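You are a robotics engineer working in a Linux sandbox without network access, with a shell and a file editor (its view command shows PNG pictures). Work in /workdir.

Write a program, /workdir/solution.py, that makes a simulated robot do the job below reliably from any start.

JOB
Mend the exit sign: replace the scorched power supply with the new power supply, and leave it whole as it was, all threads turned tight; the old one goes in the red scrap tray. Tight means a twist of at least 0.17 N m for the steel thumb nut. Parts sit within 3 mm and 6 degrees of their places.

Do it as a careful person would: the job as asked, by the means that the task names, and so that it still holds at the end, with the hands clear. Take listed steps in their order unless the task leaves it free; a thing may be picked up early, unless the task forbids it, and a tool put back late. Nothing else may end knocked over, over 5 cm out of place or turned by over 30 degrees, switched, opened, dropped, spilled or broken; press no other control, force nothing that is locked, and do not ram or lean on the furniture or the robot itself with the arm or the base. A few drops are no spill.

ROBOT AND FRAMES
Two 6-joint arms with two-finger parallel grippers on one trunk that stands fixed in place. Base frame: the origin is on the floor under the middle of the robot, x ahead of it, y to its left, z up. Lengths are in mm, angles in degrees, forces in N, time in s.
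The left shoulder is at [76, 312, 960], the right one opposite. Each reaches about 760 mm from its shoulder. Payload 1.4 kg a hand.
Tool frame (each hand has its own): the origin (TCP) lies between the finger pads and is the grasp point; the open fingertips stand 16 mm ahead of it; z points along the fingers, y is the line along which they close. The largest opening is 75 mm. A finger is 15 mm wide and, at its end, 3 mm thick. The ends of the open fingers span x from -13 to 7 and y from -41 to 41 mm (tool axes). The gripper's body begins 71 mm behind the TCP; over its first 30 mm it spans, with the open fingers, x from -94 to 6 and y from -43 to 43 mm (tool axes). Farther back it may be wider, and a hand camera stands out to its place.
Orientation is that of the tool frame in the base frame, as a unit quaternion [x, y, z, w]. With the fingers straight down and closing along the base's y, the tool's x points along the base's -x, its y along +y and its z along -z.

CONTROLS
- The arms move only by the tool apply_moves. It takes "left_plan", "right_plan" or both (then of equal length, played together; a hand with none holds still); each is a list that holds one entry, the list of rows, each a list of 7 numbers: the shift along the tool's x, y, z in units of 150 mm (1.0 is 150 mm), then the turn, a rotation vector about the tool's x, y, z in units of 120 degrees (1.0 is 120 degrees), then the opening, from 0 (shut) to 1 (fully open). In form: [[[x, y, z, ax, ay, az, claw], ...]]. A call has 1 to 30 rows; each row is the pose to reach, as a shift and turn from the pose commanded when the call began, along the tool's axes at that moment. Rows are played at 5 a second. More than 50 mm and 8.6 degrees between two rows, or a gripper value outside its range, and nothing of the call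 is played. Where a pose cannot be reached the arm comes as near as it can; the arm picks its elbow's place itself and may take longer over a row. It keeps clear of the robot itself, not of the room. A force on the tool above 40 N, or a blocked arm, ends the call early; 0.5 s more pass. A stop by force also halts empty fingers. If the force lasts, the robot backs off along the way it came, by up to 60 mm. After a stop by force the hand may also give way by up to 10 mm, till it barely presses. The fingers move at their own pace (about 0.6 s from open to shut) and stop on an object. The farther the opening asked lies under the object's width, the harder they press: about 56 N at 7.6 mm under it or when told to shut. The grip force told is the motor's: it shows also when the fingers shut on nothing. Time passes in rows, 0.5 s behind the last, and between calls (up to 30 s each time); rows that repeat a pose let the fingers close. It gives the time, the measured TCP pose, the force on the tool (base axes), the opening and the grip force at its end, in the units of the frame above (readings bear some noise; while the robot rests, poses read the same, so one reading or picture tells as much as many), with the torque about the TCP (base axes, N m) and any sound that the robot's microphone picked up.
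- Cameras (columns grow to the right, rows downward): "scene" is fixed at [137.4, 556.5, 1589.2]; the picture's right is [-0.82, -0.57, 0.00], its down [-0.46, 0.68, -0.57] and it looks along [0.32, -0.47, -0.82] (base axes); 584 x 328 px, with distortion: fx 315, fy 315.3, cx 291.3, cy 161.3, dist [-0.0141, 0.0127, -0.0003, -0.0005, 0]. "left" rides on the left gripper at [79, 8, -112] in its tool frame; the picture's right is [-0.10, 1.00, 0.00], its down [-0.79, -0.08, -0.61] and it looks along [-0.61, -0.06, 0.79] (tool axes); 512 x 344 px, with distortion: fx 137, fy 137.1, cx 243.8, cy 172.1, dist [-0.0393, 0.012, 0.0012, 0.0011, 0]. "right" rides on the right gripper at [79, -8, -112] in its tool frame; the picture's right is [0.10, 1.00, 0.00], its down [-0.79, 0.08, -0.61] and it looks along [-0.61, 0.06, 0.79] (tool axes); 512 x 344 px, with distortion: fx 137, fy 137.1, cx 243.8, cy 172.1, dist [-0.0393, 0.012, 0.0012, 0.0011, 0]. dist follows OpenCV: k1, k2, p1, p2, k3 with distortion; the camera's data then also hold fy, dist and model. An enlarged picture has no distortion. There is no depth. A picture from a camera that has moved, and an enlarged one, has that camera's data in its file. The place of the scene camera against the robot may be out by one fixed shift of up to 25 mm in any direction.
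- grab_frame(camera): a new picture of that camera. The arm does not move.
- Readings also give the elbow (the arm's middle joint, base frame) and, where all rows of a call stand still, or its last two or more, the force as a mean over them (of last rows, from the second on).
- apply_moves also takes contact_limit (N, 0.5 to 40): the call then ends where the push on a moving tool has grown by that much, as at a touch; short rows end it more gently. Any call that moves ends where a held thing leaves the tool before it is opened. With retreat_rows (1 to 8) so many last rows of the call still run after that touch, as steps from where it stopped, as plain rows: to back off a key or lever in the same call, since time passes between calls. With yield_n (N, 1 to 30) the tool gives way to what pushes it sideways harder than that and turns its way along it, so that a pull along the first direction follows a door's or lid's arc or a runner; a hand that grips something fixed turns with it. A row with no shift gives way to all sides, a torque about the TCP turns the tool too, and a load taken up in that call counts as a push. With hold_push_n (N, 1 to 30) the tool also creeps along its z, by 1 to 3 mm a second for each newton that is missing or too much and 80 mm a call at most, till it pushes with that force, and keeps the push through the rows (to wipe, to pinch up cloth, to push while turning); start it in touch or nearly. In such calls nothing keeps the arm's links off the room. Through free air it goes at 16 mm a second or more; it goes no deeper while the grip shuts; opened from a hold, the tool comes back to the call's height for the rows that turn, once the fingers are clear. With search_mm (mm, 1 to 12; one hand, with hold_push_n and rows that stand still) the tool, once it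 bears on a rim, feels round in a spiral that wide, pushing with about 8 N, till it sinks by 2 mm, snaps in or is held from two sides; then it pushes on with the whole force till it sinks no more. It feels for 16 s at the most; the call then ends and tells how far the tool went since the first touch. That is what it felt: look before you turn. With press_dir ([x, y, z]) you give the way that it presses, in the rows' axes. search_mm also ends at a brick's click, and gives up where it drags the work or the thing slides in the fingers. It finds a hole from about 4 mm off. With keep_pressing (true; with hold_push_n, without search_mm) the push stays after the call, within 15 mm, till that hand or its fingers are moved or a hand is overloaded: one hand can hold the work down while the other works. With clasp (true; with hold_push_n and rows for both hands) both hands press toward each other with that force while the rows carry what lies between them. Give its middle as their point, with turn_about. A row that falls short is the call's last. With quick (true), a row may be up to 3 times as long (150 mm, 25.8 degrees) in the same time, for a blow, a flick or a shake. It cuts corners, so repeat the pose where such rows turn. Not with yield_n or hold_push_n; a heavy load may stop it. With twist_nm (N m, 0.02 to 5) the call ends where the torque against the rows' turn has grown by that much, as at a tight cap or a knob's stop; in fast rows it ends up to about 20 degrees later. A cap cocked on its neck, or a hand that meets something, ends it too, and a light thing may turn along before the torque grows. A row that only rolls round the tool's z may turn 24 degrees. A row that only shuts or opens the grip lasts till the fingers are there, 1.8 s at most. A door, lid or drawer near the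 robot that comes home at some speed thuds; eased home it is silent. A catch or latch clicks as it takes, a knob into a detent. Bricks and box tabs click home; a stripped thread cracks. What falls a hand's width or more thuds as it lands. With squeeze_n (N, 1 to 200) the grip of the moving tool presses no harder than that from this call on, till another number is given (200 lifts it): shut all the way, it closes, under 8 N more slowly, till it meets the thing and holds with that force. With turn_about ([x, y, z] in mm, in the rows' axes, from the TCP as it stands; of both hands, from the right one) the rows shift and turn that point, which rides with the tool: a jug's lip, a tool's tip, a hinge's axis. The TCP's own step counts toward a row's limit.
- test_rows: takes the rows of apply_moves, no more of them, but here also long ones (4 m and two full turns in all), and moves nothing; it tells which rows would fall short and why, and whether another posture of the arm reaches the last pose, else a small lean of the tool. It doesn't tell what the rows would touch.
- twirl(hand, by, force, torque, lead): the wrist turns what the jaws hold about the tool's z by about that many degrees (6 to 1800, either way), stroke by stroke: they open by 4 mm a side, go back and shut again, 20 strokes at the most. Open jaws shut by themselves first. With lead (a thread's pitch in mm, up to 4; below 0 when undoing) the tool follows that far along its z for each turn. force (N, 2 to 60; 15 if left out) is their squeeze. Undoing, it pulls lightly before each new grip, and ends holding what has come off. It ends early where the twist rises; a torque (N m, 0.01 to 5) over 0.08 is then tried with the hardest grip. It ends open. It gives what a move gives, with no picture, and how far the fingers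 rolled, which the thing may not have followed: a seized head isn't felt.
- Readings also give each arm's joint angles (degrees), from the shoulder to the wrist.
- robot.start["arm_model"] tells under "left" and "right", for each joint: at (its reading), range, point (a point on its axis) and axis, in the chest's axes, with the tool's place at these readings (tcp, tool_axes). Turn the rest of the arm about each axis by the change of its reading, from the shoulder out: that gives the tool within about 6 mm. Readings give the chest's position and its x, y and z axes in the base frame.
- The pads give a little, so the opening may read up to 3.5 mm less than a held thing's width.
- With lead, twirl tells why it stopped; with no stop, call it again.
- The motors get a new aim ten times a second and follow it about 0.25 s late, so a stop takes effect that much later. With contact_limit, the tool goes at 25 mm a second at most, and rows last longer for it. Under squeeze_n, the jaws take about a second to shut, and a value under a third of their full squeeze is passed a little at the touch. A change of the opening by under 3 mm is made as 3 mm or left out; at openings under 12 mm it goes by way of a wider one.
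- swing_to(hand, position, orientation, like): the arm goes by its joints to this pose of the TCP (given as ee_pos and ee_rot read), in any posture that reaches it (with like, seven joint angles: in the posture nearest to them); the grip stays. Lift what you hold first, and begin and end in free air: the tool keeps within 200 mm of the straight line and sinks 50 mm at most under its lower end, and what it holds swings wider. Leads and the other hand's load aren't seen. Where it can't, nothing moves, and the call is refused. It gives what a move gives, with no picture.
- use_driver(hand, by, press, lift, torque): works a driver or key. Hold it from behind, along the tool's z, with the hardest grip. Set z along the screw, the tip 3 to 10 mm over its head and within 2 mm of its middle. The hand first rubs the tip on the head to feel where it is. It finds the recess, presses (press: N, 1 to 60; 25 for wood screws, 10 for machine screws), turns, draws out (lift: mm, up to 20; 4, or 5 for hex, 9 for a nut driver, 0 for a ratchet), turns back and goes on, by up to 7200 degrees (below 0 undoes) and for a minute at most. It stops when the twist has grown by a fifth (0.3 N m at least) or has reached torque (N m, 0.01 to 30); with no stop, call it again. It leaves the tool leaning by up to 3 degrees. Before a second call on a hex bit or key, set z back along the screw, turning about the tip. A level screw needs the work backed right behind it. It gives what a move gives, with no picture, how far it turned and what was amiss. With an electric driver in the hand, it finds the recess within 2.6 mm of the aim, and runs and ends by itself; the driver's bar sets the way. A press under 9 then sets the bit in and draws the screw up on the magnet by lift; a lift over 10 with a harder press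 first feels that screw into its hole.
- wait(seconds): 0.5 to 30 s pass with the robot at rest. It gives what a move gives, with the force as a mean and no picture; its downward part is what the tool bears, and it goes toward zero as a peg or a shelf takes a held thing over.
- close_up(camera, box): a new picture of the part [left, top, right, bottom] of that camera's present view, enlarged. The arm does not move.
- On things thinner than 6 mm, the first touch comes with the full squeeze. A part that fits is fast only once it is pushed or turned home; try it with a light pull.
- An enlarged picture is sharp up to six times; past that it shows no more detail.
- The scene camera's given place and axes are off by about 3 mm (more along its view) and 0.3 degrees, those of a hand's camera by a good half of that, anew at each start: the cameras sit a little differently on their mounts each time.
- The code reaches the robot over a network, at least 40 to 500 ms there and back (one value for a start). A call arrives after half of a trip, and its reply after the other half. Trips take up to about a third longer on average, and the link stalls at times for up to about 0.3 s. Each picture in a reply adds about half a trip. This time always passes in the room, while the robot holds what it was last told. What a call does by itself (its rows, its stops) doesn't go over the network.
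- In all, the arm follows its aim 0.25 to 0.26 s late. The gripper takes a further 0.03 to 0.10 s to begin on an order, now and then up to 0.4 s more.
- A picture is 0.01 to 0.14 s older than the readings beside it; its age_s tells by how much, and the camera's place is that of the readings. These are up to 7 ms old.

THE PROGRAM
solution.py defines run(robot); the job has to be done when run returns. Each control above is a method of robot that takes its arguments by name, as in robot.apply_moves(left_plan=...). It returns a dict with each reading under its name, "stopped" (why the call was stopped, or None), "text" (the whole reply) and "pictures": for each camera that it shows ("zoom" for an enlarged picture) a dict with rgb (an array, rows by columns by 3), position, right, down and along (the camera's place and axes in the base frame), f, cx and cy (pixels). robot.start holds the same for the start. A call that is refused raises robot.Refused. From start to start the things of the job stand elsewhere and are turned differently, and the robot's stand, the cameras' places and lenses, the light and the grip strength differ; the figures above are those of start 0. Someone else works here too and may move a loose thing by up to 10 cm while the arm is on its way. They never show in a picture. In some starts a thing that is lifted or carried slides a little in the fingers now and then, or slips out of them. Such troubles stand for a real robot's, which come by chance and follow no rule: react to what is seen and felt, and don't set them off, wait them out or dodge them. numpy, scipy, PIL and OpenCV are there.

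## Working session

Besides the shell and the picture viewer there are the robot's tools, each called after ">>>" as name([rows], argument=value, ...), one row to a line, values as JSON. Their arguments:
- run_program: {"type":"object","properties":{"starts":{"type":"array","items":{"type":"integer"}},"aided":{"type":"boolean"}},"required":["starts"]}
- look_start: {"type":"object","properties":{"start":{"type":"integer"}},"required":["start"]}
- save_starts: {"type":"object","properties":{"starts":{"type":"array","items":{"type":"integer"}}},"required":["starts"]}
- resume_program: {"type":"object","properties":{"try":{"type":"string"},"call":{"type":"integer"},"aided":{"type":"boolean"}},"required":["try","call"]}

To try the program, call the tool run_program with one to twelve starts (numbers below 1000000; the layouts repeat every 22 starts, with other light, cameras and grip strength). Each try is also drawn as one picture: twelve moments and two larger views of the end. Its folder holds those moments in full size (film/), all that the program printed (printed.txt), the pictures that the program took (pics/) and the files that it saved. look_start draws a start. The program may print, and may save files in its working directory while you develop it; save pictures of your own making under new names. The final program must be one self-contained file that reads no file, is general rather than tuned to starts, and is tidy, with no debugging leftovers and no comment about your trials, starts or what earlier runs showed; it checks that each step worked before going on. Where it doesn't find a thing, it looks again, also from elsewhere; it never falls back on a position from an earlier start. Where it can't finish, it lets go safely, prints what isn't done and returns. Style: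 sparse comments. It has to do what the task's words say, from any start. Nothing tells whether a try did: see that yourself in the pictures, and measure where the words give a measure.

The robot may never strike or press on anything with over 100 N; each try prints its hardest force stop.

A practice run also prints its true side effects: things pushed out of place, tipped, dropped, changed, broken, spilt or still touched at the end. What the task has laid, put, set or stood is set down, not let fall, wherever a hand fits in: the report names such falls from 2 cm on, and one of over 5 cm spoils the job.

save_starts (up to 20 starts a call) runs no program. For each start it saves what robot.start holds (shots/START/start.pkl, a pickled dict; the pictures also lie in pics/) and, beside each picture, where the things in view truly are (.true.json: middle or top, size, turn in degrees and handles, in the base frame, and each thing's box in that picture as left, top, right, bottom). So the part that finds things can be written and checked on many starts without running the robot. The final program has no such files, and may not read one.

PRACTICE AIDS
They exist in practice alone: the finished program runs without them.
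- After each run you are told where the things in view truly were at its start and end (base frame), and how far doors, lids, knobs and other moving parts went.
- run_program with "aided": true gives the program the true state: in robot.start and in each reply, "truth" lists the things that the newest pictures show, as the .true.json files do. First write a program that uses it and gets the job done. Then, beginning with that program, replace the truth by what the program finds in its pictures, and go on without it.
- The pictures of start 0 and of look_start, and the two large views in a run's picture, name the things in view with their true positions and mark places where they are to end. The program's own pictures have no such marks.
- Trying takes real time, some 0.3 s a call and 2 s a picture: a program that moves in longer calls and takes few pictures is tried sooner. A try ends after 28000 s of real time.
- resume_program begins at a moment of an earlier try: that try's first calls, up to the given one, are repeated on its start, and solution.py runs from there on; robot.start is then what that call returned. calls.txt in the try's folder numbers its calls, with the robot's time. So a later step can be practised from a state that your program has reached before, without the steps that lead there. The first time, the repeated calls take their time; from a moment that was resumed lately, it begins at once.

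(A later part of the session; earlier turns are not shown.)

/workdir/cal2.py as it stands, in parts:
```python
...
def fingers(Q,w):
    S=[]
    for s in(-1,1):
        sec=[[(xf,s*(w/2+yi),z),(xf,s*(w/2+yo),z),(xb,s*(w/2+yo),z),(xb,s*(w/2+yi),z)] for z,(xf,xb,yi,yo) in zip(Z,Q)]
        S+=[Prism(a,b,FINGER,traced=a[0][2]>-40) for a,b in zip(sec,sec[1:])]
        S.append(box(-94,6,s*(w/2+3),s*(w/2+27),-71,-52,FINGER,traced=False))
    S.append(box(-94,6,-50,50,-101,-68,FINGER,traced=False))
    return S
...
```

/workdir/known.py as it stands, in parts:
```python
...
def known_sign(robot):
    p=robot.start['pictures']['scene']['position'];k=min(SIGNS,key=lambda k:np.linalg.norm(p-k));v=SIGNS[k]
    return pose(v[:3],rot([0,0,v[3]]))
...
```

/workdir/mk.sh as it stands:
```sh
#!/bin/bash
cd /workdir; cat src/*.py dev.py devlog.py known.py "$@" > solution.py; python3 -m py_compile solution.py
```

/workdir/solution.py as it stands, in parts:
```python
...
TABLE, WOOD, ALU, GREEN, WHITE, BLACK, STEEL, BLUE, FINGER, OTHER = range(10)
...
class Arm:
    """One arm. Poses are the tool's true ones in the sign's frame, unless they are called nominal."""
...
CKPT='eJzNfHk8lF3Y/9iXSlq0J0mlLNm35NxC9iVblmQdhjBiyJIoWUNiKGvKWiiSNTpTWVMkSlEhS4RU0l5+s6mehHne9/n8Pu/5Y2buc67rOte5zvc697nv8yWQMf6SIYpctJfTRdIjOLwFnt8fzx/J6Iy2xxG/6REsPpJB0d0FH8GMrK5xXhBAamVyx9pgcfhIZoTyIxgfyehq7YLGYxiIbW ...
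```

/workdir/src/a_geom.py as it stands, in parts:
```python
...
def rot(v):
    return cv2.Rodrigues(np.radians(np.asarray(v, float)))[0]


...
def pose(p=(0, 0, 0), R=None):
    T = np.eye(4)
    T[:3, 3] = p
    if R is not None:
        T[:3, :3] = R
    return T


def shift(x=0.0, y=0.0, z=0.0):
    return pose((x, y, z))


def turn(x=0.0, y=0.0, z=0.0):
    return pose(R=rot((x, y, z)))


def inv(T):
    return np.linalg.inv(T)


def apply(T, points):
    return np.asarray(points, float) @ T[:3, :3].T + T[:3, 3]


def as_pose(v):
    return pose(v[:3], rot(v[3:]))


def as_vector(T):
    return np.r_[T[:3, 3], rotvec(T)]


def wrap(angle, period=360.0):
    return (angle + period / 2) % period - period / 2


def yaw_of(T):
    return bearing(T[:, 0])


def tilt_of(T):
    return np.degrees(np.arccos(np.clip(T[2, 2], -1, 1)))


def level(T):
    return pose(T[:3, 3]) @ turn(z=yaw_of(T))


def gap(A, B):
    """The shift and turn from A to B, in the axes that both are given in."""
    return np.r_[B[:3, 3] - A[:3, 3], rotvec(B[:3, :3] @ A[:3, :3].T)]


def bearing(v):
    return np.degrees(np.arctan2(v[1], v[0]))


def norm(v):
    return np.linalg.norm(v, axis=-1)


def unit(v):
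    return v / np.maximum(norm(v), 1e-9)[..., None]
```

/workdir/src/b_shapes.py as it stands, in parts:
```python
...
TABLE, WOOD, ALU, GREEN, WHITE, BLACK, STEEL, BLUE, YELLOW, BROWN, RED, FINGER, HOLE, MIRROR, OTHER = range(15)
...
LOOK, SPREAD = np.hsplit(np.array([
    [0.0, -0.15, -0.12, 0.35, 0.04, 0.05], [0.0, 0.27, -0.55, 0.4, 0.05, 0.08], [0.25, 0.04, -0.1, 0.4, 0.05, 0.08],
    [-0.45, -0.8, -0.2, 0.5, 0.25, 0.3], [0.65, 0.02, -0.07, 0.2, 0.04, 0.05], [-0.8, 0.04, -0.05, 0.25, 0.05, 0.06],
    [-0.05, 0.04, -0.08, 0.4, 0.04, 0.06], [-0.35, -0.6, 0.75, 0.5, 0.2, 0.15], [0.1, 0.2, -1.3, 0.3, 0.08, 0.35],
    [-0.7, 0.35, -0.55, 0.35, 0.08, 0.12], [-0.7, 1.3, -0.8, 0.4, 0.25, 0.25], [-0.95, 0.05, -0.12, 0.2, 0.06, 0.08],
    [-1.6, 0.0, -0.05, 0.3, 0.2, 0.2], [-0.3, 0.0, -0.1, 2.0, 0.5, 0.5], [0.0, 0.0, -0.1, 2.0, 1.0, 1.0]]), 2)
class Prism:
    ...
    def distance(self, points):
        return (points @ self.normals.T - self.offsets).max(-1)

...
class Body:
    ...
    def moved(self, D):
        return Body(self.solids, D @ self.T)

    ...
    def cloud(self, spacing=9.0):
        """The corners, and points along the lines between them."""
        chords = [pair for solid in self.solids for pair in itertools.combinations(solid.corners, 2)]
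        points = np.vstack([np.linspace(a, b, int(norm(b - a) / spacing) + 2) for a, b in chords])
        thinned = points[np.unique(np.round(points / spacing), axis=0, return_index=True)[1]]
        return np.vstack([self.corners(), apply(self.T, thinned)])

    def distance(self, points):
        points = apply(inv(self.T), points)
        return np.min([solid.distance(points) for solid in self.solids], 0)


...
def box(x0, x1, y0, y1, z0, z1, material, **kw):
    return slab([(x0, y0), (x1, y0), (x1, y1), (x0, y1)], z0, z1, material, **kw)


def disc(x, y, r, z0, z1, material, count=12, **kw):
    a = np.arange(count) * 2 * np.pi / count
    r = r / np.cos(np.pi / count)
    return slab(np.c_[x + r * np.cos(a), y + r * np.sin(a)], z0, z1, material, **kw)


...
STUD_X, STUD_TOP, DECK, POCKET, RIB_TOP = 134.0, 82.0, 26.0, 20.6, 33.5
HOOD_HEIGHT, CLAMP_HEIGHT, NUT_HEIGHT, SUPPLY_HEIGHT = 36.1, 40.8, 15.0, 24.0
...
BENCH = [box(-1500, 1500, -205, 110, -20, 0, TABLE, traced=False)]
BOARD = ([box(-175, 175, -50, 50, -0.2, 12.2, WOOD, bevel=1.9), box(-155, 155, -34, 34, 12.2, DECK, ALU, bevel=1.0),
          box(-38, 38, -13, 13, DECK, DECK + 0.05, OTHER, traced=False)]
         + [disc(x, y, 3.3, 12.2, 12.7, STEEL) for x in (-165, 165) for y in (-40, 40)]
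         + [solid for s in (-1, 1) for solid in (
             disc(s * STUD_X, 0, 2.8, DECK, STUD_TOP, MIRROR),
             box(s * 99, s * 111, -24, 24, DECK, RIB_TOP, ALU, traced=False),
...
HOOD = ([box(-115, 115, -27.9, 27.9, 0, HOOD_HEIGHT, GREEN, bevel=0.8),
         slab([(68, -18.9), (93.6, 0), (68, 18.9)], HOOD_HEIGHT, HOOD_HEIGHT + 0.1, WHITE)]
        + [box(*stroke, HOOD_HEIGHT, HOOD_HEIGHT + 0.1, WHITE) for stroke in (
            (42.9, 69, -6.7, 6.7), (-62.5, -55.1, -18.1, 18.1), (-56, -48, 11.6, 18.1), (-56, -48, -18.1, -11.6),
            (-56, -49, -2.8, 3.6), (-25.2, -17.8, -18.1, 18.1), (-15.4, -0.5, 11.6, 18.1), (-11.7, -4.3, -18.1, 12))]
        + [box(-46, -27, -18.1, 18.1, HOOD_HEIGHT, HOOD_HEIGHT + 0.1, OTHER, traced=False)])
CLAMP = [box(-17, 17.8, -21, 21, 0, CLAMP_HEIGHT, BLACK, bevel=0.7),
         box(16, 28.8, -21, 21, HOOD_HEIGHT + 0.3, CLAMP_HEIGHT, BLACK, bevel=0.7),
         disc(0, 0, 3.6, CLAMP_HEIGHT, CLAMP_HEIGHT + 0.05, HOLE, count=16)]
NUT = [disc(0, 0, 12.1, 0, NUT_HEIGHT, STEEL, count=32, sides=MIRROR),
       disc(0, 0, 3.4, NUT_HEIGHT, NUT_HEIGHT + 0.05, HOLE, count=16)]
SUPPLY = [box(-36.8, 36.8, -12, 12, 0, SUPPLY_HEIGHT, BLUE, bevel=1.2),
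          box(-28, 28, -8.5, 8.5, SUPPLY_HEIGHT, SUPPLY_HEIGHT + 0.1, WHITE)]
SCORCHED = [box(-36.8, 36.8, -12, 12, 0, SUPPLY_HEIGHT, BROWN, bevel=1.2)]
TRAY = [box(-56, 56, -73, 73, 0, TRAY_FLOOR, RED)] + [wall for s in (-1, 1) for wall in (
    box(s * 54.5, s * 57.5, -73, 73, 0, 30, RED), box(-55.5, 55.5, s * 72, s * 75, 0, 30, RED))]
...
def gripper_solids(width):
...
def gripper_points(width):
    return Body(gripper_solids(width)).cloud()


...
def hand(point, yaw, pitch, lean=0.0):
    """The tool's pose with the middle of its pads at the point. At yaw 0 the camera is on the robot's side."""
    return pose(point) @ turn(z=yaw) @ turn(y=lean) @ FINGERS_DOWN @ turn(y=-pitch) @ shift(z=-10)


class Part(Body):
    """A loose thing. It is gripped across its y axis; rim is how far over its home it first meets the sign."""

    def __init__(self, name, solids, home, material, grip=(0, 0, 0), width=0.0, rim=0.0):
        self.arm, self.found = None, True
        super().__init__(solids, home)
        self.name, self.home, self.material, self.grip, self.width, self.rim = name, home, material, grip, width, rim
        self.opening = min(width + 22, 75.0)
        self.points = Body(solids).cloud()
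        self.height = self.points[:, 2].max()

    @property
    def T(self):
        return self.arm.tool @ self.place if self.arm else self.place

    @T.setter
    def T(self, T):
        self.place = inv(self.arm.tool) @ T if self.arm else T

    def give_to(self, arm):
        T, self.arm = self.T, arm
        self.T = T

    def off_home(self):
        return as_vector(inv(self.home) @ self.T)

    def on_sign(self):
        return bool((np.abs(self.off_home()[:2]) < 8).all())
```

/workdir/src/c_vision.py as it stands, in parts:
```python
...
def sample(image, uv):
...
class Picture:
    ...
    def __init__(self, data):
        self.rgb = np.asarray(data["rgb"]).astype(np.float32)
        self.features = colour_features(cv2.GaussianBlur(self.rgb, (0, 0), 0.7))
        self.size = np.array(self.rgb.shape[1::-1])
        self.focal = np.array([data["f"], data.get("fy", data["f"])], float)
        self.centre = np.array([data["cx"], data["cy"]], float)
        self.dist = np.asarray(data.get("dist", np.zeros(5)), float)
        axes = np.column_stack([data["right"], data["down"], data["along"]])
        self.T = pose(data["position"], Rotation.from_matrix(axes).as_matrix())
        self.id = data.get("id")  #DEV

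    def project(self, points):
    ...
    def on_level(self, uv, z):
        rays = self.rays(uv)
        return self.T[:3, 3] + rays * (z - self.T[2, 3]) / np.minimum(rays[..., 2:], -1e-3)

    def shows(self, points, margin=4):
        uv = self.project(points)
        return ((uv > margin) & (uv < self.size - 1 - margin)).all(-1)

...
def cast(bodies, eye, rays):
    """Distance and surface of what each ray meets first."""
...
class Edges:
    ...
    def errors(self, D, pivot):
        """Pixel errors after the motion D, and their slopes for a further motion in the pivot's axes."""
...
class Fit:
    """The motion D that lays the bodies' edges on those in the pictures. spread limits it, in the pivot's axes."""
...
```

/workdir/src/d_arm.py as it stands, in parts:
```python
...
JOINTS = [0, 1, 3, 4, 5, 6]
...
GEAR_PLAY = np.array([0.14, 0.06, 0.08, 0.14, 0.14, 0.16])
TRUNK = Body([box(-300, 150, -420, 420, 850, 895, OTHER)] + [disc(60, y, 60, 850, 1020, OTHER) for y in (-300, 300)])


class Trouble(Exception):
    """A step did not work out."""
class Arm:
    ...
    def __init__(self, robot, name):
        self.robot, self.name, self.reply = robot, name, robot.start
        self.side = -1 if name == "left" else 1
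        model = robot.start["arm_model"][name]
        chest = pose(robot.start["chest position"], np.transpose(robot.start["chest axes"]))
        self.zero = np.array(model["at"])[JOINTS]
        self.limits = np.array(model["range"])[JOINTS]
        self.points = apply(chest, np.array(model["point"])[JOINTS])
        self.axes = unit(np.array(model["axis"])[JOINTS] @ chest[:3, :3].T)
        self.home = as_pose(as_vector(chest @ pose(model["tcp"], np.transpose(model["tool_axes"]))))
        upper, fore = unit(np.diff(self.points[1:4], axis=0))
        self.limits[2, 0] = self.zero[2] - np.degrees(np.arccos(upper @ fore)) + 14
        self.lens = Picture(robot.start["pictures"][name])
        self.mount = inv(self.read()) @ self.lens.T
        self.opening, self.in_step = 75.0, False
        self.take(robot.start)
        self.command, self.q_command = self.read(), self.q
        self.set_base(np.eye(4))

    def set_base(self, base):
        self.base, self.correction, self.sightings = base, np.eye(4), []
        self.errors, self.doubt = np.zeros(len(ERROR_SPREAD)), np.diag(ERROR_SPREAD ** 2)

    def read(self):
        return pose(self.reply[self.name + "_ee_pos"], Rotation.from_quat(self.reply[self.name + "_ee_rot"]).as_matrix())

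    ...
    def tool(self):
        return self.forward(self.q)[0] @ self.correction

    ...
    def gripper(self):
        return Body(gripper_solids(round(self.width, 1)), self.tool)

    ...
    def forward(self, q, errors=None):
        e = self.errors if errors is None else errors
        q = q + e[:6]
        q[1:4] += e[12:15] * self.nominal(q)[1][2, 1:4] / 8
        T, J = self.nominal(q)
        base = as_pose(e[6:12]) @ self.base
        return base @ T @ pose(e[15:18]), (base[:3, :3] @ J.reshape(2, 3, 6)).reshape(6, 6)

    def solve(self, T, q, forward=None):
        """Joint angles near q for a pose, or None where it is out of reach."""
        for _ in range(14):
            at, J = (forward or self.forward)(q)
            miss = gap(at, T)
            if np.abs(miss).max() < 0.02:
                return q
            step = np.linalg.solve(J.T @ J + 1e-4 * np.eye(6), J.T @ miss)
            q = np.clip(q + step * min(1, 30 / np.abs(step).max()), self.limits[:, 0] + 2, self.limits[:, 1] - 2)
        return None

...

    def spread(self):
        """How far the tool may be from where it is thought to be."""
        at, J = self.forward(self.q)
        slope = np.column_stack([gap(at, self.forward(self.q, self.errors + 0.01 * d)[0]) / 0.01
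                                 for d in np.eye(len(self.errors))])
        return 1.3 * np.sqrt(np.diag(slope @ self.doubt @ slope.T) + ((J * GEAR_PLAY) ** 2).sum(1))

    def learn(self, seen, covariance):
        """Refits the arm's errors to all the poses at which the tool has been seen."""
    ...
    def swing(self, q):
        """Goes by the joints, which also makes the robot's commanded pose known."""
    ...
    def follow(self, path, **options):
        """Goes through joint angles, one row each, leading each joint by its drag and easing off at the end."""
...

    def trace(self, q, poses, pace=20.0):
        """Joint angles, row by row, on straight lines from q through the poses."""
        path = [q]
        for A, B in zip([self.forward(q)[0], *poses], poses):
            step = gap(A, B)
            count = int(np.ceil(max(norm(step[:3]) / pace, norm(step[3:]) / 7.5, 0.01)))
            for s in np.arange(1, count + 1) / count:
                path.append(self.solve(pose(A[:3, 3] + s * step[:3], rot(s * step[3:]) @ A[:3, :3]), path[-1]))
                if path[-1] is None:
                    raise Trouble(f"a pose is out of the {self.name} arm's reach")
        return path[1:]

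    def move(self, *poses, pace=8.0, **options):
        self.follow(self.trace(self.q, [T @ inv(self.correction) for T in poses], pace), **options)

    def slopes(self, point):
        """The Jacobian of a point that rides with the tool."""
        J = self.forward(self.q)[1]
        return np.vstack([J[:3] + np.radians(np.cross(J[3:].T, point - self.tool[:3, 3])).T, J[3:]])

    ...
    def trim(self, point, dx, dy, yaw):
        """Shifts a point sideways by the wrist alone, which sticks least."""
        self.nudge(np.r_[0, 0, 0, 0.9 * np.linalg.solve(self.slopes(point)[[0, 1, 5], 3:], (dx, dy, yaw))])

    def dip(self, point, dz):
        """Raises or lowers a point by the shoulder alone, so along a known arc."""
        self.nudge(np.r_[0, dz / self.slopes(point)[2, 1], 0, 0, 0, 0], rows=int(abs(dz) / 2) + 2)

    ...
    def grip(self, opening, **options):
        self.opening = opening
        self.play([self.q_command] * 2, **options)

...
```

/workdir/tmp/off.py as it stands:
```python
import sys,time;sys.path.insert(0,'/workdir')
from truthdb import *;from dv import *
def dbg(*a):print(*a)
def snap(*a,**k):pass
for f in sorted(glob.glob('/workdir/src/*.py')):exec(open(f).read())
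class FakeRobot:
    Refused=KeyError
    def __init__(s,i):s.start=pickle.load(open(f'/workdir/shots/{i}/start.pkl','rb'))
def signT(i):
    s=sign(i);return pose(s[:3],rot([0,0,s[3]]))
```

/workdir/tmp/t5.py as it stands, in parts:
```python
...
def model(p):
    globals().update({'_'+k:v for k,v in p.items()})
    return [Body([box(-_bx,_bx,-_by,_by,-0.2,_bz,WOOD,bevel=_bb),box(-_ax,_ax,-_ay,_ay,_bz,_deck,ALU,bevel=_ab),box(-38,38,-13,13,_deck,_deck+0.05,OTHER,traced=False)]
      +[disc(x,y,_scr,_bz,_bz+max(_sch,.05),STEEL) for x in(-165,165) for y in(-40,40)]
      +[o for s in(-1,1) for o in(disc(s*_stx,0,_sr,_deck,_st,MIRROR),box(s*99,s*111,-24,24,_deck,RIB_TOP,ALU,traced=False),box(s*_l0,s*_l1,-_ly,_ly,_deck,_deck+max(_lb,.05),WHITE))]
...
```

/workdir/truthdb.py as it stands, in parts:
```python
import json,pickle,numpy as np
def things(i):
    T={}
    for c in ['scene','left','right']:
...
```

```bash
cd /workdir && cat > src/e_bench.py <<'EOF'


# ---------------------------------------------------------------- the bench and what lies on it

CELL = 3.0
FLOOR = np.stack(np.meshgrid(np.arange(-540, 541, CELL), np.arange(-330, 241, CELL), 0.0, indexing="ij"), -1)[:, :, 0]
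BOARD_POINTS = Body(BOARD[:1]).cloud(20)
WALL = [box(-5000, 5000, -5000, 5000, 900, 910, WHITE, traced=False)]


def cells(points):
    index = np.round((points[..., :2] - FLOOR[0, 0, :2]) / CELL).astype(int)
    return tuple(np.clip(index[..., k], 0, FLOOR.shape[k] - 1) for k in (0, 1))


def relief(bodies, below=np.inf):
    """A height map of the bodies, or of their solids that reach below a height."""
    heights = np.zeros(FLOOR.shape[:2], np.float32)
    solids = [apply(body.T, solid.corners) for body in bodies for solid in body.solids]
    for corners in sorted(solids, key=lambda corners: corners[:, 2].max()):
        if corners[:, 2].min() < below:
            outline = cv2.convexHull(np.column_stack(cells(corners)[::-1]).astype(np.int32))
            cv2.fillConvexPoly(heights, outline, float(corners[:, 2].max()))
    return heights


def widen(heights, by):
    size = 2 * int(round(by / CELL)) + 1
    return cv2.dilate(heights, cv2.getStructuringElement(cv2.MORPH_ELLIPSE, (size, size)))


def depth_into(mask):
    return CELL * cv2.distanceTransform(mask.astype(np.uint8), cv2.DIST_L2, 5)


def blobs(mask, least=6):
    """The pixels of each connected patch, the largest first."""
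    _, labels, stats, _ = cv2.connectedComponentsWithStats(mask.astype(np.uint8))
    return [np.argwhere(labels == k)[:, ::-1] for k in 1 + np.argsort(-stats[1:, 4])[:30] if stats[k, 4] >= least]


def rectangle(points):
    """Middle, sides (the longer first) and yaw of the smallest level rectangle round the points."""
    middle, sides, yaw = cv2.minAreaRect(points[:, :2].astype(np.float32))
    return np.r_[middle, points[0, 2]], np.sort(sides)[::-1], yaw + 90 * (sides[0] < sides[1])


class Bench:
    """Keeps track of the sign, the loose parts and the free room, by the hands' cameras."""

    def __init__(self, robot):
        self.arms = [Arm(robot, "left"), Arm(robot, "right")]
        ends = [turn(z=angle) @ shift(-STUD_X, 0, DECK) for angle in (0, 180)]
        self.nuts = [Part("thumb nut", NUT, end @ shift(z=CLAMP_HEIGHT), STEEL, 11.0, 24.0, (0,), STUD_TOP) for end in ends]
        self.clamps = [Part("end clamp", CLAMP, end, BLACK, 30.0, 42.0, (0, 6), STUD_TOP) for end in ends]
        self.hood = Part("hood", HOOD, shift(z=DECK), GREEN, 24.0, 56.0, (10, 30, 50), RIB_TOP)
        self.old = Part("scorched supply", SCORCHED, shift(z=POCKET), BROWN, 16.5, 24.0, (0, 10, 20), DECK)
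        self.new = Part("new supply", SUPPLY, shift(z=POCKET), BLUE, 16.5, 24.0, (0, 10, 20), DECK)
        self.tray = Part("scrap tray", TRAY, np.eye(4), RED)
        self.parts = [self.hood, *self.clamps, *self.nuts, self.old, self.tray, self.new]
        self.tray.found = self.new.found = False
        self.bare = np.zeros(FLOOR.shape[:2], bool)
        self.clutter = np.zeros(FLOOR.shape[:2], np.float32)

    def resting(self, but=()):
        return [part for part in self.parts if part.found and not part.arm and part not in but]

    def held(self, arm):
        return [part for part in self.parts if part.arm is arm]

    def hands(self):
        return [body for arm in self.arms for body in (arm.gripper(), *self.held(arm))]

    def around(self, part):
        return [Body(BENCH), Body(BOARD)] + [body for body in self.resting() + self.hands() if body is not part]

    def heights(self, but=()):
        return np.maximum(relief([Body(BOARD)] + self.resting(but)), self.clutter)

    def other(self, arm):
        return self.arms[arm is self.arms[0]]

    def calibrate(self, arm):
        """Finds how the camera sits on the hand from the outline of the open fingers."""
        picture = arm.picture(apply(arm.tool, [(0, 0, -5)]), zoom=3)
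        fit = Fit([picture], [arm.gripper()], arm.tool, (2, 2, 2, 0.15, 0.15, 0.15), 5, [Body(WALL, picture.T)])
        if fit.share > 0.5:
            arm.mount = inv(fit.D @ arm.tool) @ picture.T
        snap(fit, "fingers")  #DEV

    def find_sign(self, arm):
        """Looks for the green hood, and from the sign's edges finds where the arm stands."""
        arm.set_base(np.eye(4))
        wide = arm.picture()
        eye = wide.T[:3, 3]
        tint = wide.features - np.median(wide.features, (0, 1))
        green = cv2.morphologyEx(np.uint8((tint[..., 1] < -0.4) & (tint[..., 2] < 0.25)), cv2.MORPH_CLOSE, np.ones((3, 3)))
        sign = [Body(BOARD), self.hood, *self.clamps, *self.nuts]
        for pixels in blobs(green, 25)[:4]:
            middle, sides, yaw = rectangle(wide.on_level(pixels, eye[2] - 250))
            way = (middle - eye) * 235 / sides[0]
            yaw = -90 + wrap(yaw + 90, 180)
            guesses = [pose(eye + scale * way) @ turn(z=yaw) @ shift(z=-50) for scale in (1, 0.94, 1.06, 0.88, 1.12, 1.2)]
            if not 120 < -way[2] < 600:
                continue
            picture = arm.picture(apply(guesses[0], BOARD_POINTS * 1.15 + (0, 0, 40)))
            for guess in guesses:
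                fit = Fit([picture], [body.moved(guess) for body in sign], guess, (30, 30, 30, 3, 3, 10), 30,
                          [arm.gripper()], [Body(BENCH, guess)])
                snap(fit, "find")  #DEV
                if fit.share > 0.7 and fit.count > 80:
                    seen = inv(fit.D @ guess) @ arm.tool
                    arm.set_base(level(pose(seen[:3, 3], seen[:3, :3] @ arm.tool[:3, :3].T)) @ pose(-arm.tool[:3, 3]))
                    axes = np.kron(np.eye(2), guess[:3, :3].T)
                    arm.learn(seen, np.diag([4, 4, 4, 0.1, 0.1, 0.1]))
                    return self.look(arm) is not None
        return False

    def look(self, arm, *points):
        """A picture of the sign and the points. It is sure if the sign in it has told where the hand truly is."""
        arm.correction = np.eye(4)
        picture = arm.picture(np.vstack([BOARD_POINTS, *points]))
        own = [arm.gripper(), *self.held(arm)]
        marks = [Body(BOARD)] + [part for part in (self.hood, self.old) if part.is_home()]
        rest = [Body(BENCH)] + self.resting(marks) + [self.other(arm).gripper(), *self.held(self.other(arm))]
        spread = arm.spread()
        within = 2 * norm(spread[:3]) + norm(spread[3:]) * norm(arm.tool[:3, 3]) / 40
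        for wider in (1, 3):
            fit = Fit([picture], marks, pose(arm.tool[:3, 3]), spread * wider, within * wider, own, rest)
            picture.sure = fit.share > 0.62 and fit.count > 25
            snap(fit, "look", arm.name, spread, gap(arm.tool, inv(fit.D) @ arm.tool))  #DEV
            if picture.sure:
                seen = inv(fit.D) @ arm.tool
                arm.learn(seen, fit.covariance)
                arm.correction = inv(arm.tool) @ seen
                picture.T = seen @ arm.mount
                break
        return picture

    def measure(self, part, pictures, spread, within, pivot=None):
        """Corrects a part's pose by its edges; False where the pictures don't show it there."""
        fit = Fit(pictures, [part], part.T if pivot is None else pivot, spread, within, self.around(part))
        snap(fit, part.name, gap(part.T, fit.D @ part.T))  #DEV
        if fit.share < 0.6 or fit.count < 10:
            return False
        part.T = fit.D @ part.T
        return True

    def tint(self, picture):
        """The picture's colours, with its brightness and colour cast taken out."""
        spots = picture.project(FLOOR[(np.abs(FLOOR[..., 0]) < 260) & (np.abs(FLOOR[..., 1] + 70) < 100)])
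        spots = spots[((spots > 0) & (spots < picture.size)).all(1)]
        return picture.features + LOOK[TABLE] - np.median(sample(picture.features, spots), 0)

    def find(self, part, views):
        """Looks for a part among the patches of its colour, trying each from close up."""
        size = np.sort(np.ptp(part.points[:, :2], axis=0))[::-1]
        patches = []
        for arm, wide in views:
            match = norm((self.tint(wide) - LOOK[part.material]) / SPREAD[part.material]) < 2.8
            for pixels in blobs(cv2.morphologyEx(np.uint8(match), cv2.MORPH_CLOSE, np.ones((3, 3)))):
                middle, sides, yaw = rectangle(wide.on_level(pixels, part.height / 2))
                odd = norm(np.log((sides + 10) / (size + 20))) + norm(middle) / 1000
                patches.append((odd, arm, shift(*middle[:2]) @ turn(z=yaw)))
        for _, arm, place in sorted(patches, key=lambda patch: patch[0])[:5]:
            picture = arm.picture(apply(place, part.points * 1.3))
            for yaw in (0, 25, -25, 90, 55, -55):
                part.T = place @ turn(z=yaw)
                if self.measure(part, [picture], (15, 15, 1, 0.3, 0.3, 20), 18):
                    part.found = True
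                    return picture
        raise Trouble(f"the {part.name} is not to be seen")

    def read_label(self, picture):
        """Turns the supply's frame so that its label reads along x: the upper line is the longer one."""
        x, y = np.meshgrid(np.arange(-26, 26, 0.5), np.arange(0.5, 7, 0.5))
        line = np.stack([x, y, np.full_like(x, SUPPLY_HEIGHT)], -1)
        upper, lower = (sample(picture.features, picture.project(apply(self.new.T @ turn(z=a), line)))[..., 0].mean() for a in (0, 180))
        dbg("label", upper, lower)  #DEV
        if upper > lower:
            self.new.T = self.new.T @ turn(z=180)

    def chart(self, pictures):
        """Maps where the bench is bare. Unknown things count as the taller the wider they are."""
        self.bare, taken = np.zeros((2,) + FLOOR.shape[:2], bool)
        for picture in pictures:
            eye = picture.T[:3, 3]
            depth = cast([Body(BOARD)] + self.resting() + self.hands(), eye, unit(FLOOR - eye).reshape(-1, 3))[0]
            in_view = picture.shows(FLOOR) & np.isinf(depth).reshape(FLOOR.shape[:2])
            plain = norm((sample(self.tint(picture), picture.project(FLOOR)) - LOOK[TABLE]) / SPREAD[TABLE]) < 2.6
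            self.bare |= in_view & plain
            taken |= (depth_into(in_view) > 10) & ~plain
        self.bare = cv2.medianBlur(np.uint8(self.bare), 3) > 0
        behind_front = np.cumsum(depth_into(self.bare) > 15, axis=1) > 0
        self.clutter = np.clip(5 * (depth_into(taken & ~self.bare & behind_front) - CELL), 0, 300)
EOF
python3 - <<'EOF'
import re
def sub(f,a,b):
    s=open(f).read();assert s.count(a)==1,(f,a,s.count(a));open(f,'w').write(s.replace(a,b))
f='/workdir/src/b_shapes.py'
s=open(f).read();a=s.index('class Part(Body)')
s=s[:a]+'''class Part(Body):
    """A loose thing. It is gripped across its y axis, at a height and at one of some places along its x axis.
    rim is the height at which it first meets the sign on its way home."""

    def __init__(self, name, solids, home, material, grip_height=0.0, width=0.0, grip_places=(0,), rim=0.0):
        self.arm, self.found = None, True
        super().__init__(solids, home)
        self.name, self.home, self.material, self.width, self.rim = name, home, material, width, rim
        self.grip_height, self.grip_places = grip_height, grip_places
        self.opening = min(width + 22, 75.0)
        self.points = Body(solids).cloud()
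        self.height = self.points[:, 2].max()

    @property
    def T(self):
        return self.arm.tool @ self.place if self.arm else self.place

    @T.setter
    def T(self, T):
        self.place = inv(self.arm.tool) @ T if self.arm else T

    def give_to(self, arm):
        T, self.arm = self.T, arm
        self.T = T

    def over_home(self, T):
        return norm(T[:2, 3] - self.home[:2, 3]) < 5 and tilt_of(T) < 12

    def is_home(self):
        off = gap(self.home, self.T)
        turned = tilt_of(self.T) if self.solids is NUT else norm(off[3:])
        return self.found and not self.arm and norm(off[:3]) < 2.0 and turned < 4.5
'''
open(f,'w').write(s)
sub('/workdir/src/c_vision.py','''        self.id = data''','''        self.sure = False
        self.id = data''')
EOF
cat > dev.py <<'EOF'


np.set_printoptions(precision=2,suppress=True,linewidth=200)
_dbg=open('dbg.txt','w')
_R=[None]
def dbg(*a):
    print(f'[{_R[0]._n-1 if _R[0] else 0}]',*[round(float(x),2) if isinstance(x,(float,np.floating)) else x for x in a],file=_dbg,flush=True)
def show(A,tag=''):
    L=A.reply;n=A.name
    dbg(tag,'t',L['time'],'p',A.tool[:3,3],'q',A.q.round(1),'lag',A.q_command-A.q,'F',L[n+'_contact_force'],'T',L[n+'_wrist_torque'],'w',L[n+'_width'],L[n+'_grasp_force'],L['stopped'] or '',*[(k,v) for k,v in L.items() if 'sound' in k or 'hear' in k])
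_fits=open('fits.pkl','wb');_nfit=[0]
def logfit(a):
    def body(b):
        for k in('HOOD','CLAMP','NUT','SUPPLY','SCORCHED','TRAY','BENCH','BOARD','WALL'):
            if b.solids is globals().get(k):return k,b.T
        return float(2*abs(b.solids[-8].corners[0,1])),b.T
    d={k:v for k,v in a.items() if k!='self'}
    for k in('bodies','others','carried'):d[k]=[body(b) for b in d[k]]
    d['pictures']=[(p.id,p.T) for p in d['pictures']];d['call']=_R[0]._n-1
    _pk.dump(d,_fits);_fits.flush();_nfit[0]+=1
def snap(F,tag='',*a):
    dbg(f'  fit{_nfit[0]-1}',tag,float(F.share),F.count,*a)
def tru(key):
    S=known_sign(_R[0])
    return [(apply(inv(S),t['centre']).round(1).tolist(),round(float(wrap(t['yaw']-yaw_of(S)))),t['tilt']) for t in getattr(_R[0],'__dict__').get('truth',[]) if key in t['name'] and 'tilt' in t]
def _plain(o,memo):
    if isinstance(o,Logged):return ('@robot',)
    if isinstance(o,list):
        for k in('HOOD','CLAMP','NUT','SUPPLY','SCORCHED','TRAY'):
            if o is globals().get(k):return ('@g',k)
        return [_plain(x,memo) for x in o]
    if isinstance(o,tuple):return ('@t',[_plain(x,memo) for x in o])
    if isinstance(o,dict):return {k:_plain(v,memo) for k,v in o.items() if k not in('pictures','truth')}
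    if hasattr(o,'__dict__') and type(o).__name__ in globals():
        if id(o) in memo:return ('@ref',id(o))
        memo[id(o)]=1
        return ('@o',type(o).__name__,id(o),{k:_plain(v,memo) for k,v in o.__dict__.items() if k not in('rgb','features','debug')})
    return o
def _unplain(o,robot,memo):
    if isinstance(o,list):return [_unplain(x,robot,memo) for x in o]
    if isinstance(o,dict):return {k:_unplain(v,robot,memo) for k,v in o.items()}
    if isinstance(o,tuple):
        if o[0]=='@robot':return robot
        if o[0]=='@g':return globals()[o[1]]
        if o[0]=='@t':return tuple(_unplain(x,robot,memo) for x in o[1])
        if o[0]=='@ref':return memo[o[1]]
        x=memo[o[2]]=object.__new__(globals()[o[1]]);x.__dict__.update({k:_unplain(v,robot,memo) for k,v in o[3].items()});return x
    return o
def ckpt(tag,state):
    _pk.dump((_R[0]._n,_R[0].key,_plain(state,{})),open(f'ck_{_R[0]._n-1}_{tag}.pkl','wb'));dbg('CKPT',tag)
def restore(robot):
    import base64,zlib
    n,robot.key,s=_pk.loads(zlib.decompress(base64.b64decode(CKPT)));robot._n=n;return _unplain(s,robot,{})
def dump_chart(B,tag):
    im=np.stack([np.clip(B.heights()*3,0,255),B.bare*160,np.clip(B.clutter*2,0,255)],-1).astype(np.uint8)
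    cv2.imwrite(f'chart_{_R[0]._n-1}_{tag}.png',np.ascontiguousarray(im.transpose(1,0,2)[::-1]))
EOF
cat > devlog.py <<'EOF'
import pickle as _pk, time as _tm
class Logged:
    def __init__(s,r):
        s._r=r; _R[0]=s; s.start=r.start; s.Refused=r.Refused; s._f=open('log.pkl','wb'); s._n=0; s._k=0; s._put('start',{},r.start)
        try:s.key=np.array(r.start['pictures']['scene']['position'])
        except Exception:s.key=None
    def _put(s,name,kw,rep):
        d={k:v for k,v in rep.items() if k!='pictures'}
        _pk.dump((s._n,name,kw,d),s._f); s._f.flush(); s._n+=1
        if 'truth' in rep: s.truth=rep['truth']
        if rep.get('heard') or rep.get('stopped') or rep.get('refused'):dbg('!!',name,rep.get('heard'),rep.get('stopped'),rep.get('refused'))
    def __getattr__(s,name):
        f=getattr(s._r,name)
        def call(**kw):
            try: rep=f(**kw)
            except s.Refused as e:
                s._put(name,kw,{'refused':str(e)}); raise
            s._put(name,kw,rep)
            if name=='close_up':
                rep={'pictures':{'zoom':dict(rep['pictures']['zoom'],id=s._k)}};s._k+=1
            return rep
        return call
EOF
python3 - <<'EOF'
s=open('/workdir/known.py').read()
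s=s.replace("p=robot.start['pictures']['scene']['position'];","p=robot.key;")
open('/workdir/known.py','w').write(s)
EOF
```

```text
(no output)
```

```bash
cd /workdir && python3 - <<'EOF'
f='src/d_arm.py'
s=open(f).read()
a=s.index("    def solve(self");b=s.index("    def spread(self")
s=s[:a]+'''    def link_angles(self, T):
        """The angles of the links, elbow up, for nominal poses."""
        wrist = (T @ WRIST)[..., :3] - self.points[0]
        out = unit(wrist * (1, 1, 0))
        side, up = np.cross((0, 0, 1), out), np.array([0, 0, 1])
        along = [(T[..., :3, 2] * axis).sum(-1) for axis in (out, side, -up)]
        pitch = np.arctan2(along[0], along[2])
        across = np.cos(pitch)[..., None] * out + np.sin(pitch)[..., None] * up
        shoulder = self.points[1] - self.points[0]
        r = norm(wrist[..., :2]) - WRIST_LINK * np.sin(pitch) - norm(shoulder[:2])
        h = wrist[..., 2] + WRIST_LINK * np.cos(pitch) - shoulder[2]
        upper, fore = norm(np.diff(self.points[1:4], axis=0))
        bend = np.arccos(np.clip((r * r + h * h - upper ** 2 - fore ** 2) / (2 * upper * fore), -1, 1))
        lean = np.arctan2(r, h) - np.arctan2(fore * np.sin(bend), upper + fore * np.cos(bend))
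        roll = np.arctan2((T[..., :3, 1] * across).sum(-1), -(T[..., :3, 0] * across).sum(-1))
        return np.degrees(np.stack([np.arctan2(out[..., 1], out[..., 0]), lean, bend, -pitch - lean - bend,
                                    np.arcsin(np.clip(along[1], -1, 1)), -roll], -1)) * (-1, 1, 1, 1, 1, 1)

    def posture(self, T):
        """Joint angles for poses, to about a degree."""
        return self.zero + self.link_angles(inv(self.stand) @ T) - self.link_angles(self.home) - self.errors[:6]

    def solve(self, T):
        q = self.posture(T)
        for _ in range(8):
            at, J = self.forward(q)
            miss = gap(at, T)
            if np.abs(miss).max() < 0.02:
                return q
            q = np.clip(q + np.linalg.solve(J.T @ J + 1e-4 * np.eye(6), J.T @ miss), *self.limits.T)
        raise Trouble(f"a pose is out of the {self.name} arm's reach")

    def strain(self, T):
        """Grows as poses near the joints' limits or the trunk; infinite where they can't be held."""
        q = self.posture(T)
        trunk = TRUNK.distance(np.swapaxes(inv(self.stand) @ T @ BULGES.T, -1, -2)[..., :3]).min(-1) - 42
        room = np.concatenate([np.minimum(q - self.limits[:, 0], self.limits[:, 1] - q), trunk[..., None] / 3], -1)
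        return np.where(room.min(-1) < 2.5, np.inf, (np.maximum(14 - room, 0) ** 2).sum(-1) / 10)

'''+s[b:]
s=s.replace('''        self.limits = np.array(model["range"])[JOINTS]
''','''        self.limits = np.array(model["range"])[JOINTS] + (2.0, -2.0)
''').replace('''TRUNK = Body([box(-300, 150, -420, 420, 850, 895, OTHER)] + [disc(60, y, 60, 850, 1020, OTHER) for y in (-300, 300)])
''','''TRUNK = Body([box(-300, 150, -420, 420, 850, 895, OTHER), box(-300, 120, -360, 360, 850, 1020, OTHER)])
# In the tool frame: where the last two axes meet, and the middles of the hand's bulky parts.
WRIST, WRIST_LINK = np.array([-44.5, 0, -166.5, 1]), 74.0
BULGES = np.array([(79, 0, -112, 1), (-70, -25, -85, 1), (-70, 25, -85, 1), (-44, 0, -170, 1)])
''')
open(f,'w').write(s)
EOF
cat > src/f_plan.py <<'EOF'


# ---------------------------------------------------------------- planning

PITCHES = (5, 12, 20, 25, 30, 35, 40)
REGRASP_COST = 8.0


def headroom(points, heights):
    return (points[..., 2] - heights[cells(points)]).min(-1)


class Planner(Bench):
    """Chooses hands, grips, places on the bench and ways between them."""

    def __init__(self, robot):
        super().__init__(robot)
        self.reserved = []

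    def spots(self, part):
        """Free places on the bench for a part, and what speaks against each."""
        kept = [body for owner, body in self.reserved if owner is not part]
        free = (self.bare | (widen(relief([part], below=5), 9) > 0)) & (np.maximum(self.heights([part]), relief(kept, below=55)) == 0)
        room = depth_into(free)
        middles = FLOOR[::4, ::4][room[::4, ::4] > part.width / 2 + 6]
        places, costs = [], []
        for yaw in range(0, 360, 30 if part.solids is NUT else 15):
            clear = room[cells(middles[:, None] + apply(turn(z=yaw), part.points[part.points[:, 2] > part.height - 2]))].min(1)
            places += [pose(middle) @ turn(z=yaw) for middle in middles[clear > 7]]
            costs += list((np.maximum(26 - clear, 0) ** 2 / 60 + norm(middles - part.home[:3, 3]) / 60)[clear > 7])
        return np.reshape(places, (-1, 4, 4)), np.array(costs)

    def spots_in_tray(self, part):
        walls = widen(relief([self.tray]), 9)
        places = [level(self.tray.T) @ shift(x, y, TRAY_FLOOR) @ turn(z=yaw)
                  for x in (-24, -12, 0, 12, 24) for y in (-40, -20, 0, 20, 40) for yaw in range(0, 360, 15)]
        places = np.array([T for T in places if headroom(apply(T, part.points), walls) > -3])
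        return places, norm(places[:, :2, 3] - self.tray.T[:2, 3]) / 15

    def crowding(self, part, but=()):
        """A function that tells how near a hand at a pose, open for the part, comes to other things."""
        heights = self.heights([part, *but])
        near, far = widen(heights, 3), widen(heights, 9)
        points = gripper_points(part.opening)
        margin = np.clip(-points[:, 2:] / 5, 0, 10) * (0, 0, 1)

        def cost(tool):
            at = apply(tool, points)
            return np.inf if headroom(at - margin / 3, near) < 0 else 3.0 * (headroom(at - margin, far) < 0)
        return cost

    def plan(self, part, goals, but=()):
        """The cheapest way to one of the goals, as legs (arm, grasp, place), with a rest on the bench if need be."""
        goals, goal_costs = goals
        spots, spot_costs = self.spots(part)
        places = np.concatenate([[part.T], goals, spots])
        raised = shift(z=max(part.rim - part.home[2, 3], 30) + 12) @ places
        to_sign = -places[:, :2, 3] / np.maximum(norm(places[:, :2, 3]), 100)[:, None]
        holds = [(arm, turn(z=yaw) @ hand((0, -along, part.grip_height), 0, pitch), (pitch - 20) ** 2 / 150 + 0.5 * k)
                 for arm in self.arms for yaw in (range(0, 360, 30) if part.solids is NUT else (-90, 90))
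                 for pitch in PITCHES for k, along in enumerate(part.grip_places)]
        if part.arm:
            holds.append((part.arm, inv(part.place), 0.0))
        table = np.array([cost + arm.strain(places @ grasp) / 2 + arm.strain(raised @ grasp) / 2
                          + 2 * (norm(to_sign) + (to_sign * unit((places @ grasp)[:, :2, 0])).sum(1)) for arm, grasp, cost in holds])
        checked, crowding = set(), self.crowding(part, but)
        if part.arm:
            table[:-1, 0], table[-1, 0] = np.inf, 0
            checked.add((len(holds) - 1, 0))
        while True:
            leave, arrive = table[:, 0], table[:, 1:1 + len(goals)] + goal_costs
            first, second = (table[:, 1 + len(goals):] + end[:, None] for end in (leave, arrive.min(1)))
            direct, relay = leave + arrive.min(1), first.min(0) + second.min(0) + spot_costs + REGRASP_COST
            if np.isinf(min(direct.min(), relay.min())):
                raise Trouble(f"there is no way to move the {part.name}")
            last, legs = direct.argmin(), []
            if relay.min() < direct.min():
                spot = relay.argmin()
                last, legs = second[:, spot].argmin(), [(first[:, spot].argmin(), 1 + len(goals) + spot)]
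            legs.append((last, 1 + arrive[last].argmin()))
            unchecked = {(legs[0][0], 0), (last, legs[0][1]), *legs} - checked
            if not unchecked:
                dbg("plan", part.name, min(direct.min(), relay.min()), len(checked), [(holds[h][0].name, holds[h][1][:3, 3].round(), round(180 - tilt_of(holds[h][1])), places[p][:2, 3].round(), round(yaw_of(places[p])), round(bearing(-(places[p] @ holds[h][1])[:, 1]))) for h, p in legs])  #DEV
                return [(*holds[hold][:2], places[place]) for hold, place in legs]
            for hold, place in unchecked:
                table[hold, place] += crowding(places[place] @ holds[hold][1])
            checked |= unchecked

    def reserve(self, part, legs):
        """Keeps the room free that these legs will need."""
        start = part.T
        for _, grasp, place in legs:
            bodies = [Body(part.solids, place)] + [Body(gripper_solids(part.opening), T @ grasp) for T in (start, place)]
            self.reserved += [(part, body) for body in bodies]
            start = place

    def stroke(self, nut):
        """The arm, the pitch and the yaws of the hand that give the longest easy stroke on a nut."""
        crowding, yaws = self.crowding(nut), np.arange(-140, 141, 7)
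        point, best = apply(nut.home, (0, 0, nut.grip_height)), (np.inf,)
        for arm, pitch in itertools.product(self.arms, PITCHES):
            tools = np.array([hand(point, yaw, pitch) for yaw in yaws])
            costs = np.maximum(arm.strain(tools), arm.strain(shift(z=20) @ tools)) + [crowding(tool) for tool in tools]
            costs += (pitch - 20) ** 2 / 300 + np.abs(yaws - 45 * np.sign(point[0])) / 100 - 8
            for a, b in itertools.combinations(range(len(yaws) + 1), 2):
                if 5 < b - a <= 22 and costs[a:b].sum() < best[0]:
                    best = costs[a:b].sum(), arm, pitch, yaws[a:b]
        if np.isinf(best[0]):
            raise Trouble("no hand can turn the thumb nut")
        dbg("stroke", best[0], best[1].name, best[2], best[3][[0, -1]])  #DEV
        return best[1:]

    def route(self, arm, goal):
        """Joint angles up, across and down to a pose, no higher than it takes to clear everything."""
        start, heights = arm.forward(arm.q)[0], widen(self.heights(), 12)
        points = np.vstack([gripper_points(round(max(arm.width, arm.opening)))] + [apply(part.place, part.points) for part in self.held(arm)])
        for z in min(start[2, 3], goal[2, 3]) + np.arange(0, 300, 8):
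            over = [shift(z=max(z - T[2, 3], 0)) @ T for T in (start, goal)]
            a, b = arm.q if z <= start[2, 3] else arm.solve(over[0]), arm.solve(over[1])
            count = int(norm(gap(*over) * (1, 1, 1, 3, 3, 3)) / 22) + 1
            across = np.linspace(a, b, 2 * count + 1)
            if all(headroom(apply(arm.forward(q)[0], points), heights) > 9 for q in across):
                return arm.trace(arm.q, over[:1], 12) + list(across[::2]) + arm.trace(b, [goal], 12)
        raise Trouble(f"the {self.name} hand's way is blocked")
EOF
cat > tmp/t4.py <<'EOF'
exec(open('/workdir/tmp/off.py').read())
rng=np.random.default_rng(0)
for n in('left','right'):
  A=Arm(FakeRobot(3),n)
  E=[]
  for k in range(200):
    q=np.array([rng.uniform(-60,60),rng.uniform(-20,70),rng.uniform(30,150),rng.uniform(-30,80),rng.uniform(40,140),rng.uniform(-110,110)])
    T=A.forward(q)[0]
    if T[2,2]<-0.3:E.append(A.posture(T)-q)
  print(np.abs(E).max(0),len(E))
EOF
python3 tmp/t4.py
```

```text
[0.31 0.36 0.56 0.23 0.2  0.26] 142
[181.     0.22   0.32   0.17 100.43 278.55] 131
```

```bash
cd /workdir && sed -i 's/print(np.abs(E).max(0),len(E))/print(np.percentile(np.abs(E),97,axis=0),len(E))/' tmp/t4.py && python3 tmp/t4.py
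python3 - <<'EOF'
f='/workdir/src/d_arm.py'
s=open(f).read()
a=s.index("    def trace(self");b=s.index("    def move(self")
s=s[:a]+'''    def trace(self, q, poses, pace):
        """Joint angles, row by row, on straight lines from q through the poses."""
        path = []
        for A, B in zip([self.forward(q)[0], *poses], poses):
            step = gap(A, B)
            count = int(max(norm(step[:3]) / pace, norm(step[3:]) / 7.5)) + 1
            path += [self.solve(pose(A[:3, 3] + s * step[:3], rot(s * step[3:]) @ A[:3, :3]))
                     for s in np.arange(1, count + 1) / count]
        return path

'''+s[b:]
s=s.replace('''    def slopes(self''','''    def rise(self, height, pace=8.0):
        self.move(shift(z=height) @ self.tool, pace=pace)

    def slopes(self''')
open(f,'w').write(s)
EOF
cat > src/g_job.py <<'EOF'


# ---------------------------------------------------------------- the job

SQUEEZE = 30


class Job(Planner):
    def lookout(self, arm, target=None, place=(330, 290, 1030)):
        """Joint angles from which a hand, out of the other's way, overlooks the sign or a point in the base frame."""
        target = inv(arm.stand)[:3, 3] if target is None else target
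        place = np.array(place) * (1, -arm.side, 1)
        way = (target - place) * (1, 1, 0)
        place = place + way * max(1 - 450 / norm(way), 0)
        return arm.solve(arm.stand @ hand(place, 0.8 * bearing(way) - 90, 40))

    def withdraw(self, arm):
        q = self.lookout(arm)
        if np.abs(q - arm.q).max() > 8:
            self.travel(arm, arm.forward(q)[0])

    def travel(self, arm, goal):
        if not arm.in_step:
            arm.swing(arm.q)
        arm.correction = np.eye(4)
        arm.follow(self.route(arm, goal))

    def get_bearings(self):
        for arm in self.arms:
            arm.set_base(np.eye(4))
            arm.swing(self.lookout(arm, np.array([550, 0, 750])))
        for arm in self.arms:
            self.calibrate(arm)
            for y in (-300, 300, 0, None):
                if self.find_sign(arm):
                    break
                if y is None:
                    raise Trouble(f"the {arm.name} hand's camera does not show the sign")
                arm.swing(self.lookout(arm, np.array([600, y, 750]), (360, 220, 1010)))
        self.survey()

    def survey(self):
        """Looks over the whole bench from both sides."""
        for arm in self.arms:
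            self.withdraw(arm)
        for arm in self.arms:
            self.look(arm)
        views = [(arm, arm.picture(FLOOR[20:-20:20, 20::20].reshape(-1, 3))) for arm in self.arms]
        if not self.tray.found:
            self.find(self.tray, views)
        if not self.new.found:
            self.read_label(self.find(self.new, views))
        self.chart([picture for _, picture in views])
        dump_chart(self, "survey")  #DEV

    def make_room(self):
        self.reserved = []
        for part, goals in ((self.new, self.home_of), (self.hood, self.spots), (self.old, self.spots_in_tray)):
            self.reserve(part, self.plan(part, goals(part), but=[*self.nuts, *self.clamps, self.hood, self.old]))

    def home_of(self, part):
        yaws = range(0, 360, 15) if part.solids is NUT else [0]
        return np.array([part.home @ turn(z=yaw) for yaw in yaws]), np.zeros(len(yaws))

    def spot(self, arm, part, within):
        """Looks at a part at rest from a hand that is near it."""
        picture = self.look(arm, apply(part.T, part.points * 1.2))
        spread = (within, within, 0.5 if picture.sure else 2, 0.3, 0.3, 0.1 if part.solids is NUT else 5)
        if not self.measure(part, [picture], spread, within):
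            part.found = False
            raise Trouble(f"the {part.name} is not where it was")

    def hover(self, part):
        return shift(z=part.height - part.grip_height + 24)

    def reach(self, arm, part, grasp):
        """Brings the open fingers round a part."""
        self.withdraw(self.other(arm))
        arm.opening = part.opening
        top = max(part.rim - part.T[2, 3], 0) if part.over_home(part.T) else 0
        hover = shift(z=max(top, part.height) - part.grip_height + 26)
        self.travel(arm, hover @ part.T @ grasp)
        self.spot(arm, part, 12)
        arm.move(hover @ part.T @ grasp, part.T @ grasp)
        for _ in range(3):
            self.spot(arm, part, 4)
            miss = gap(arm.tool, part.T @ grasp)
            dbg("reach", part.name, miss)  #DEV
            if norm(miss[:2]) < 1.5 and abs(miss[2]) < 1.8:
                break
            pads = apply(arm.tool, (0, 0, 10))
            if abs(miss[2]) < 1.8:
                arm.trim(pads, *miss[[0, 1, 5]])
            else:
                arm.dip(pads, miss[2])

    def close_on(self, arm, part, squeeze=SQUEEZE):
        arm.grip(0, squeeze_n=squeeze)
        if abs(arm.width + 1 - part.width) > 3:
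            raise Trouble(f"the fingers did not close on the {part.name}")

    def take(self, arm, part, grasp):
        """Notes the part as held, squared up between the pads, and lifts it clear."""
        part.give_to(arm)
        part.place = as_pose(as_vector(part.place @ grasp) * (1, 0, 1, 0, 1, 0)) @ inv(grasp)
        arm.rise(max(part.rim - part.T[2, 3], 0) + 14 if part.over_home(part.T) else 14, pace=5)

    def inspect(self, part, both=False):
        """Finds where a held part is, by the camera of its own hand or by both."""
        arm = part.arm
        pictures = [self.look(eye, apply(part.T, part.points)) for eye in (arm, self.other(arm))[:1 + both]]
        if not self.measure(part, pictures, (3, 0.5, 3, 0.7, 4, 0.7), 5, arm.tool @ shift(z=10)):
            raise Trouble(f"the {part.name} is not to be seen in the hand")
        return pictures

    def let_go(self, part):
        arm = part.arm
        part.give_to(None)
        arm.grip(part.opening)
        arm.rise(max(part.T[2, 3] + part.height, part.rim * part.over_home(part.T)) + 32 - arm.tool[2, 3])
        return arm

    def set_down(self, part, place):
        arm = part.arm
        self.travel(arm, shift(z=max(relief([self.tray])[cells(place[:3, 3])] * 10, 14)) @ place @ inv(part.place))
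        self.inspect(part)
        arm.move(*[shift(z=z) @ place @ inv(part.place) for z in (8, 4, 2, 0, -1.5, -3)])
        show(arm, f"down {gap(place, part.T)}")  #DEV
        T = level(part.T)
        self.let_go(part)
        part.T = shift(z=place[2, 3] - T[2, 3]) @ T
        self.spot(arm, part, 6)

    def carry(self, part, goals):
        for arm, grasp, place in self.plan(part, goals(part)):
            if not part.arm:
                self.reach(arm, part, grasp)
                self.close_on(arm, part)
                self.take(arm, part, grasp)
            if part.over_home(place):
                self.seat(part, place)
            else:
                self.set_down(part, place)
        self.reserved = [entry for entry in self.reserved if entry[0] is not part]

    def unscrew(self, nut):
        arm, pitch, yaws = self.stroke(nut)

        def tool(yaw):
            return hand(apply(nut.T, (0, 0, nut.grip_height)), yaw, pitch)

        outer = yaws[np.abs(yaws - 90 * np.sign(nut.home[0, 3])).argmin()]
        self.reach(arm, nut, inv(nut.T) @ tool(outer))
        arm.move(*map(tool, yaws[yaws <= outer][::-1]))
        for _ in range(int(4000 / np.ptp(yaws))):
            self.close_on(arm, nut)
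            arm.move(*map(tool, yaws))
            before = arm.tool[2, 3]
            arm.rise(8)
            dbg("stroke", arm.width, before, arm.tool[2, 3] - before)  #DEV
            if arm.tool[2, 3] - before > 5:
                grasp = inv(nut.T) @ tool(yaws[-1])
                nut.T = shift(z=arm.tool[2, 3] - before) @ nut.T
                return self.take(arm, nut, grasp)
            arm.move(tool(yaws[-1]))
            arm.grip(nut.width + 12)
            nut.T = shift(z=np.ptp(yaws) / 360) @ nut.T
            arm.move(*map(tool, yaws[::-1]))
        raise Trouble("the thumb nut does not come off")
EOF
cat > ex6.py <<'EOF'
def run(robot):
    robot=Logged(robot);J=Job(robot);t=_tm.process_time()
    try:
        J.get_bearings()
        dbg('S',[gap(inv(known_sign(robot)),a.stand) for a in J.arms])
        dbg('new',as_vector(J.new.T),tru('new power'),'tray',as_vector(J.tray.T),tru('red scrap'))
        J.make_room()
        for n in J.nuts:J.stroke(n)
    except Trouble as e:print(e)
    dbg('cpu',_tm.process_time()-t)
EOF
./mk.sh ex6.py
```

```text
[0.2  0.19 0.3  0.16 0.1  0.2 ] 142
[177.92   0.19   0.26   0.15  97.91 262.2 ] 131
```

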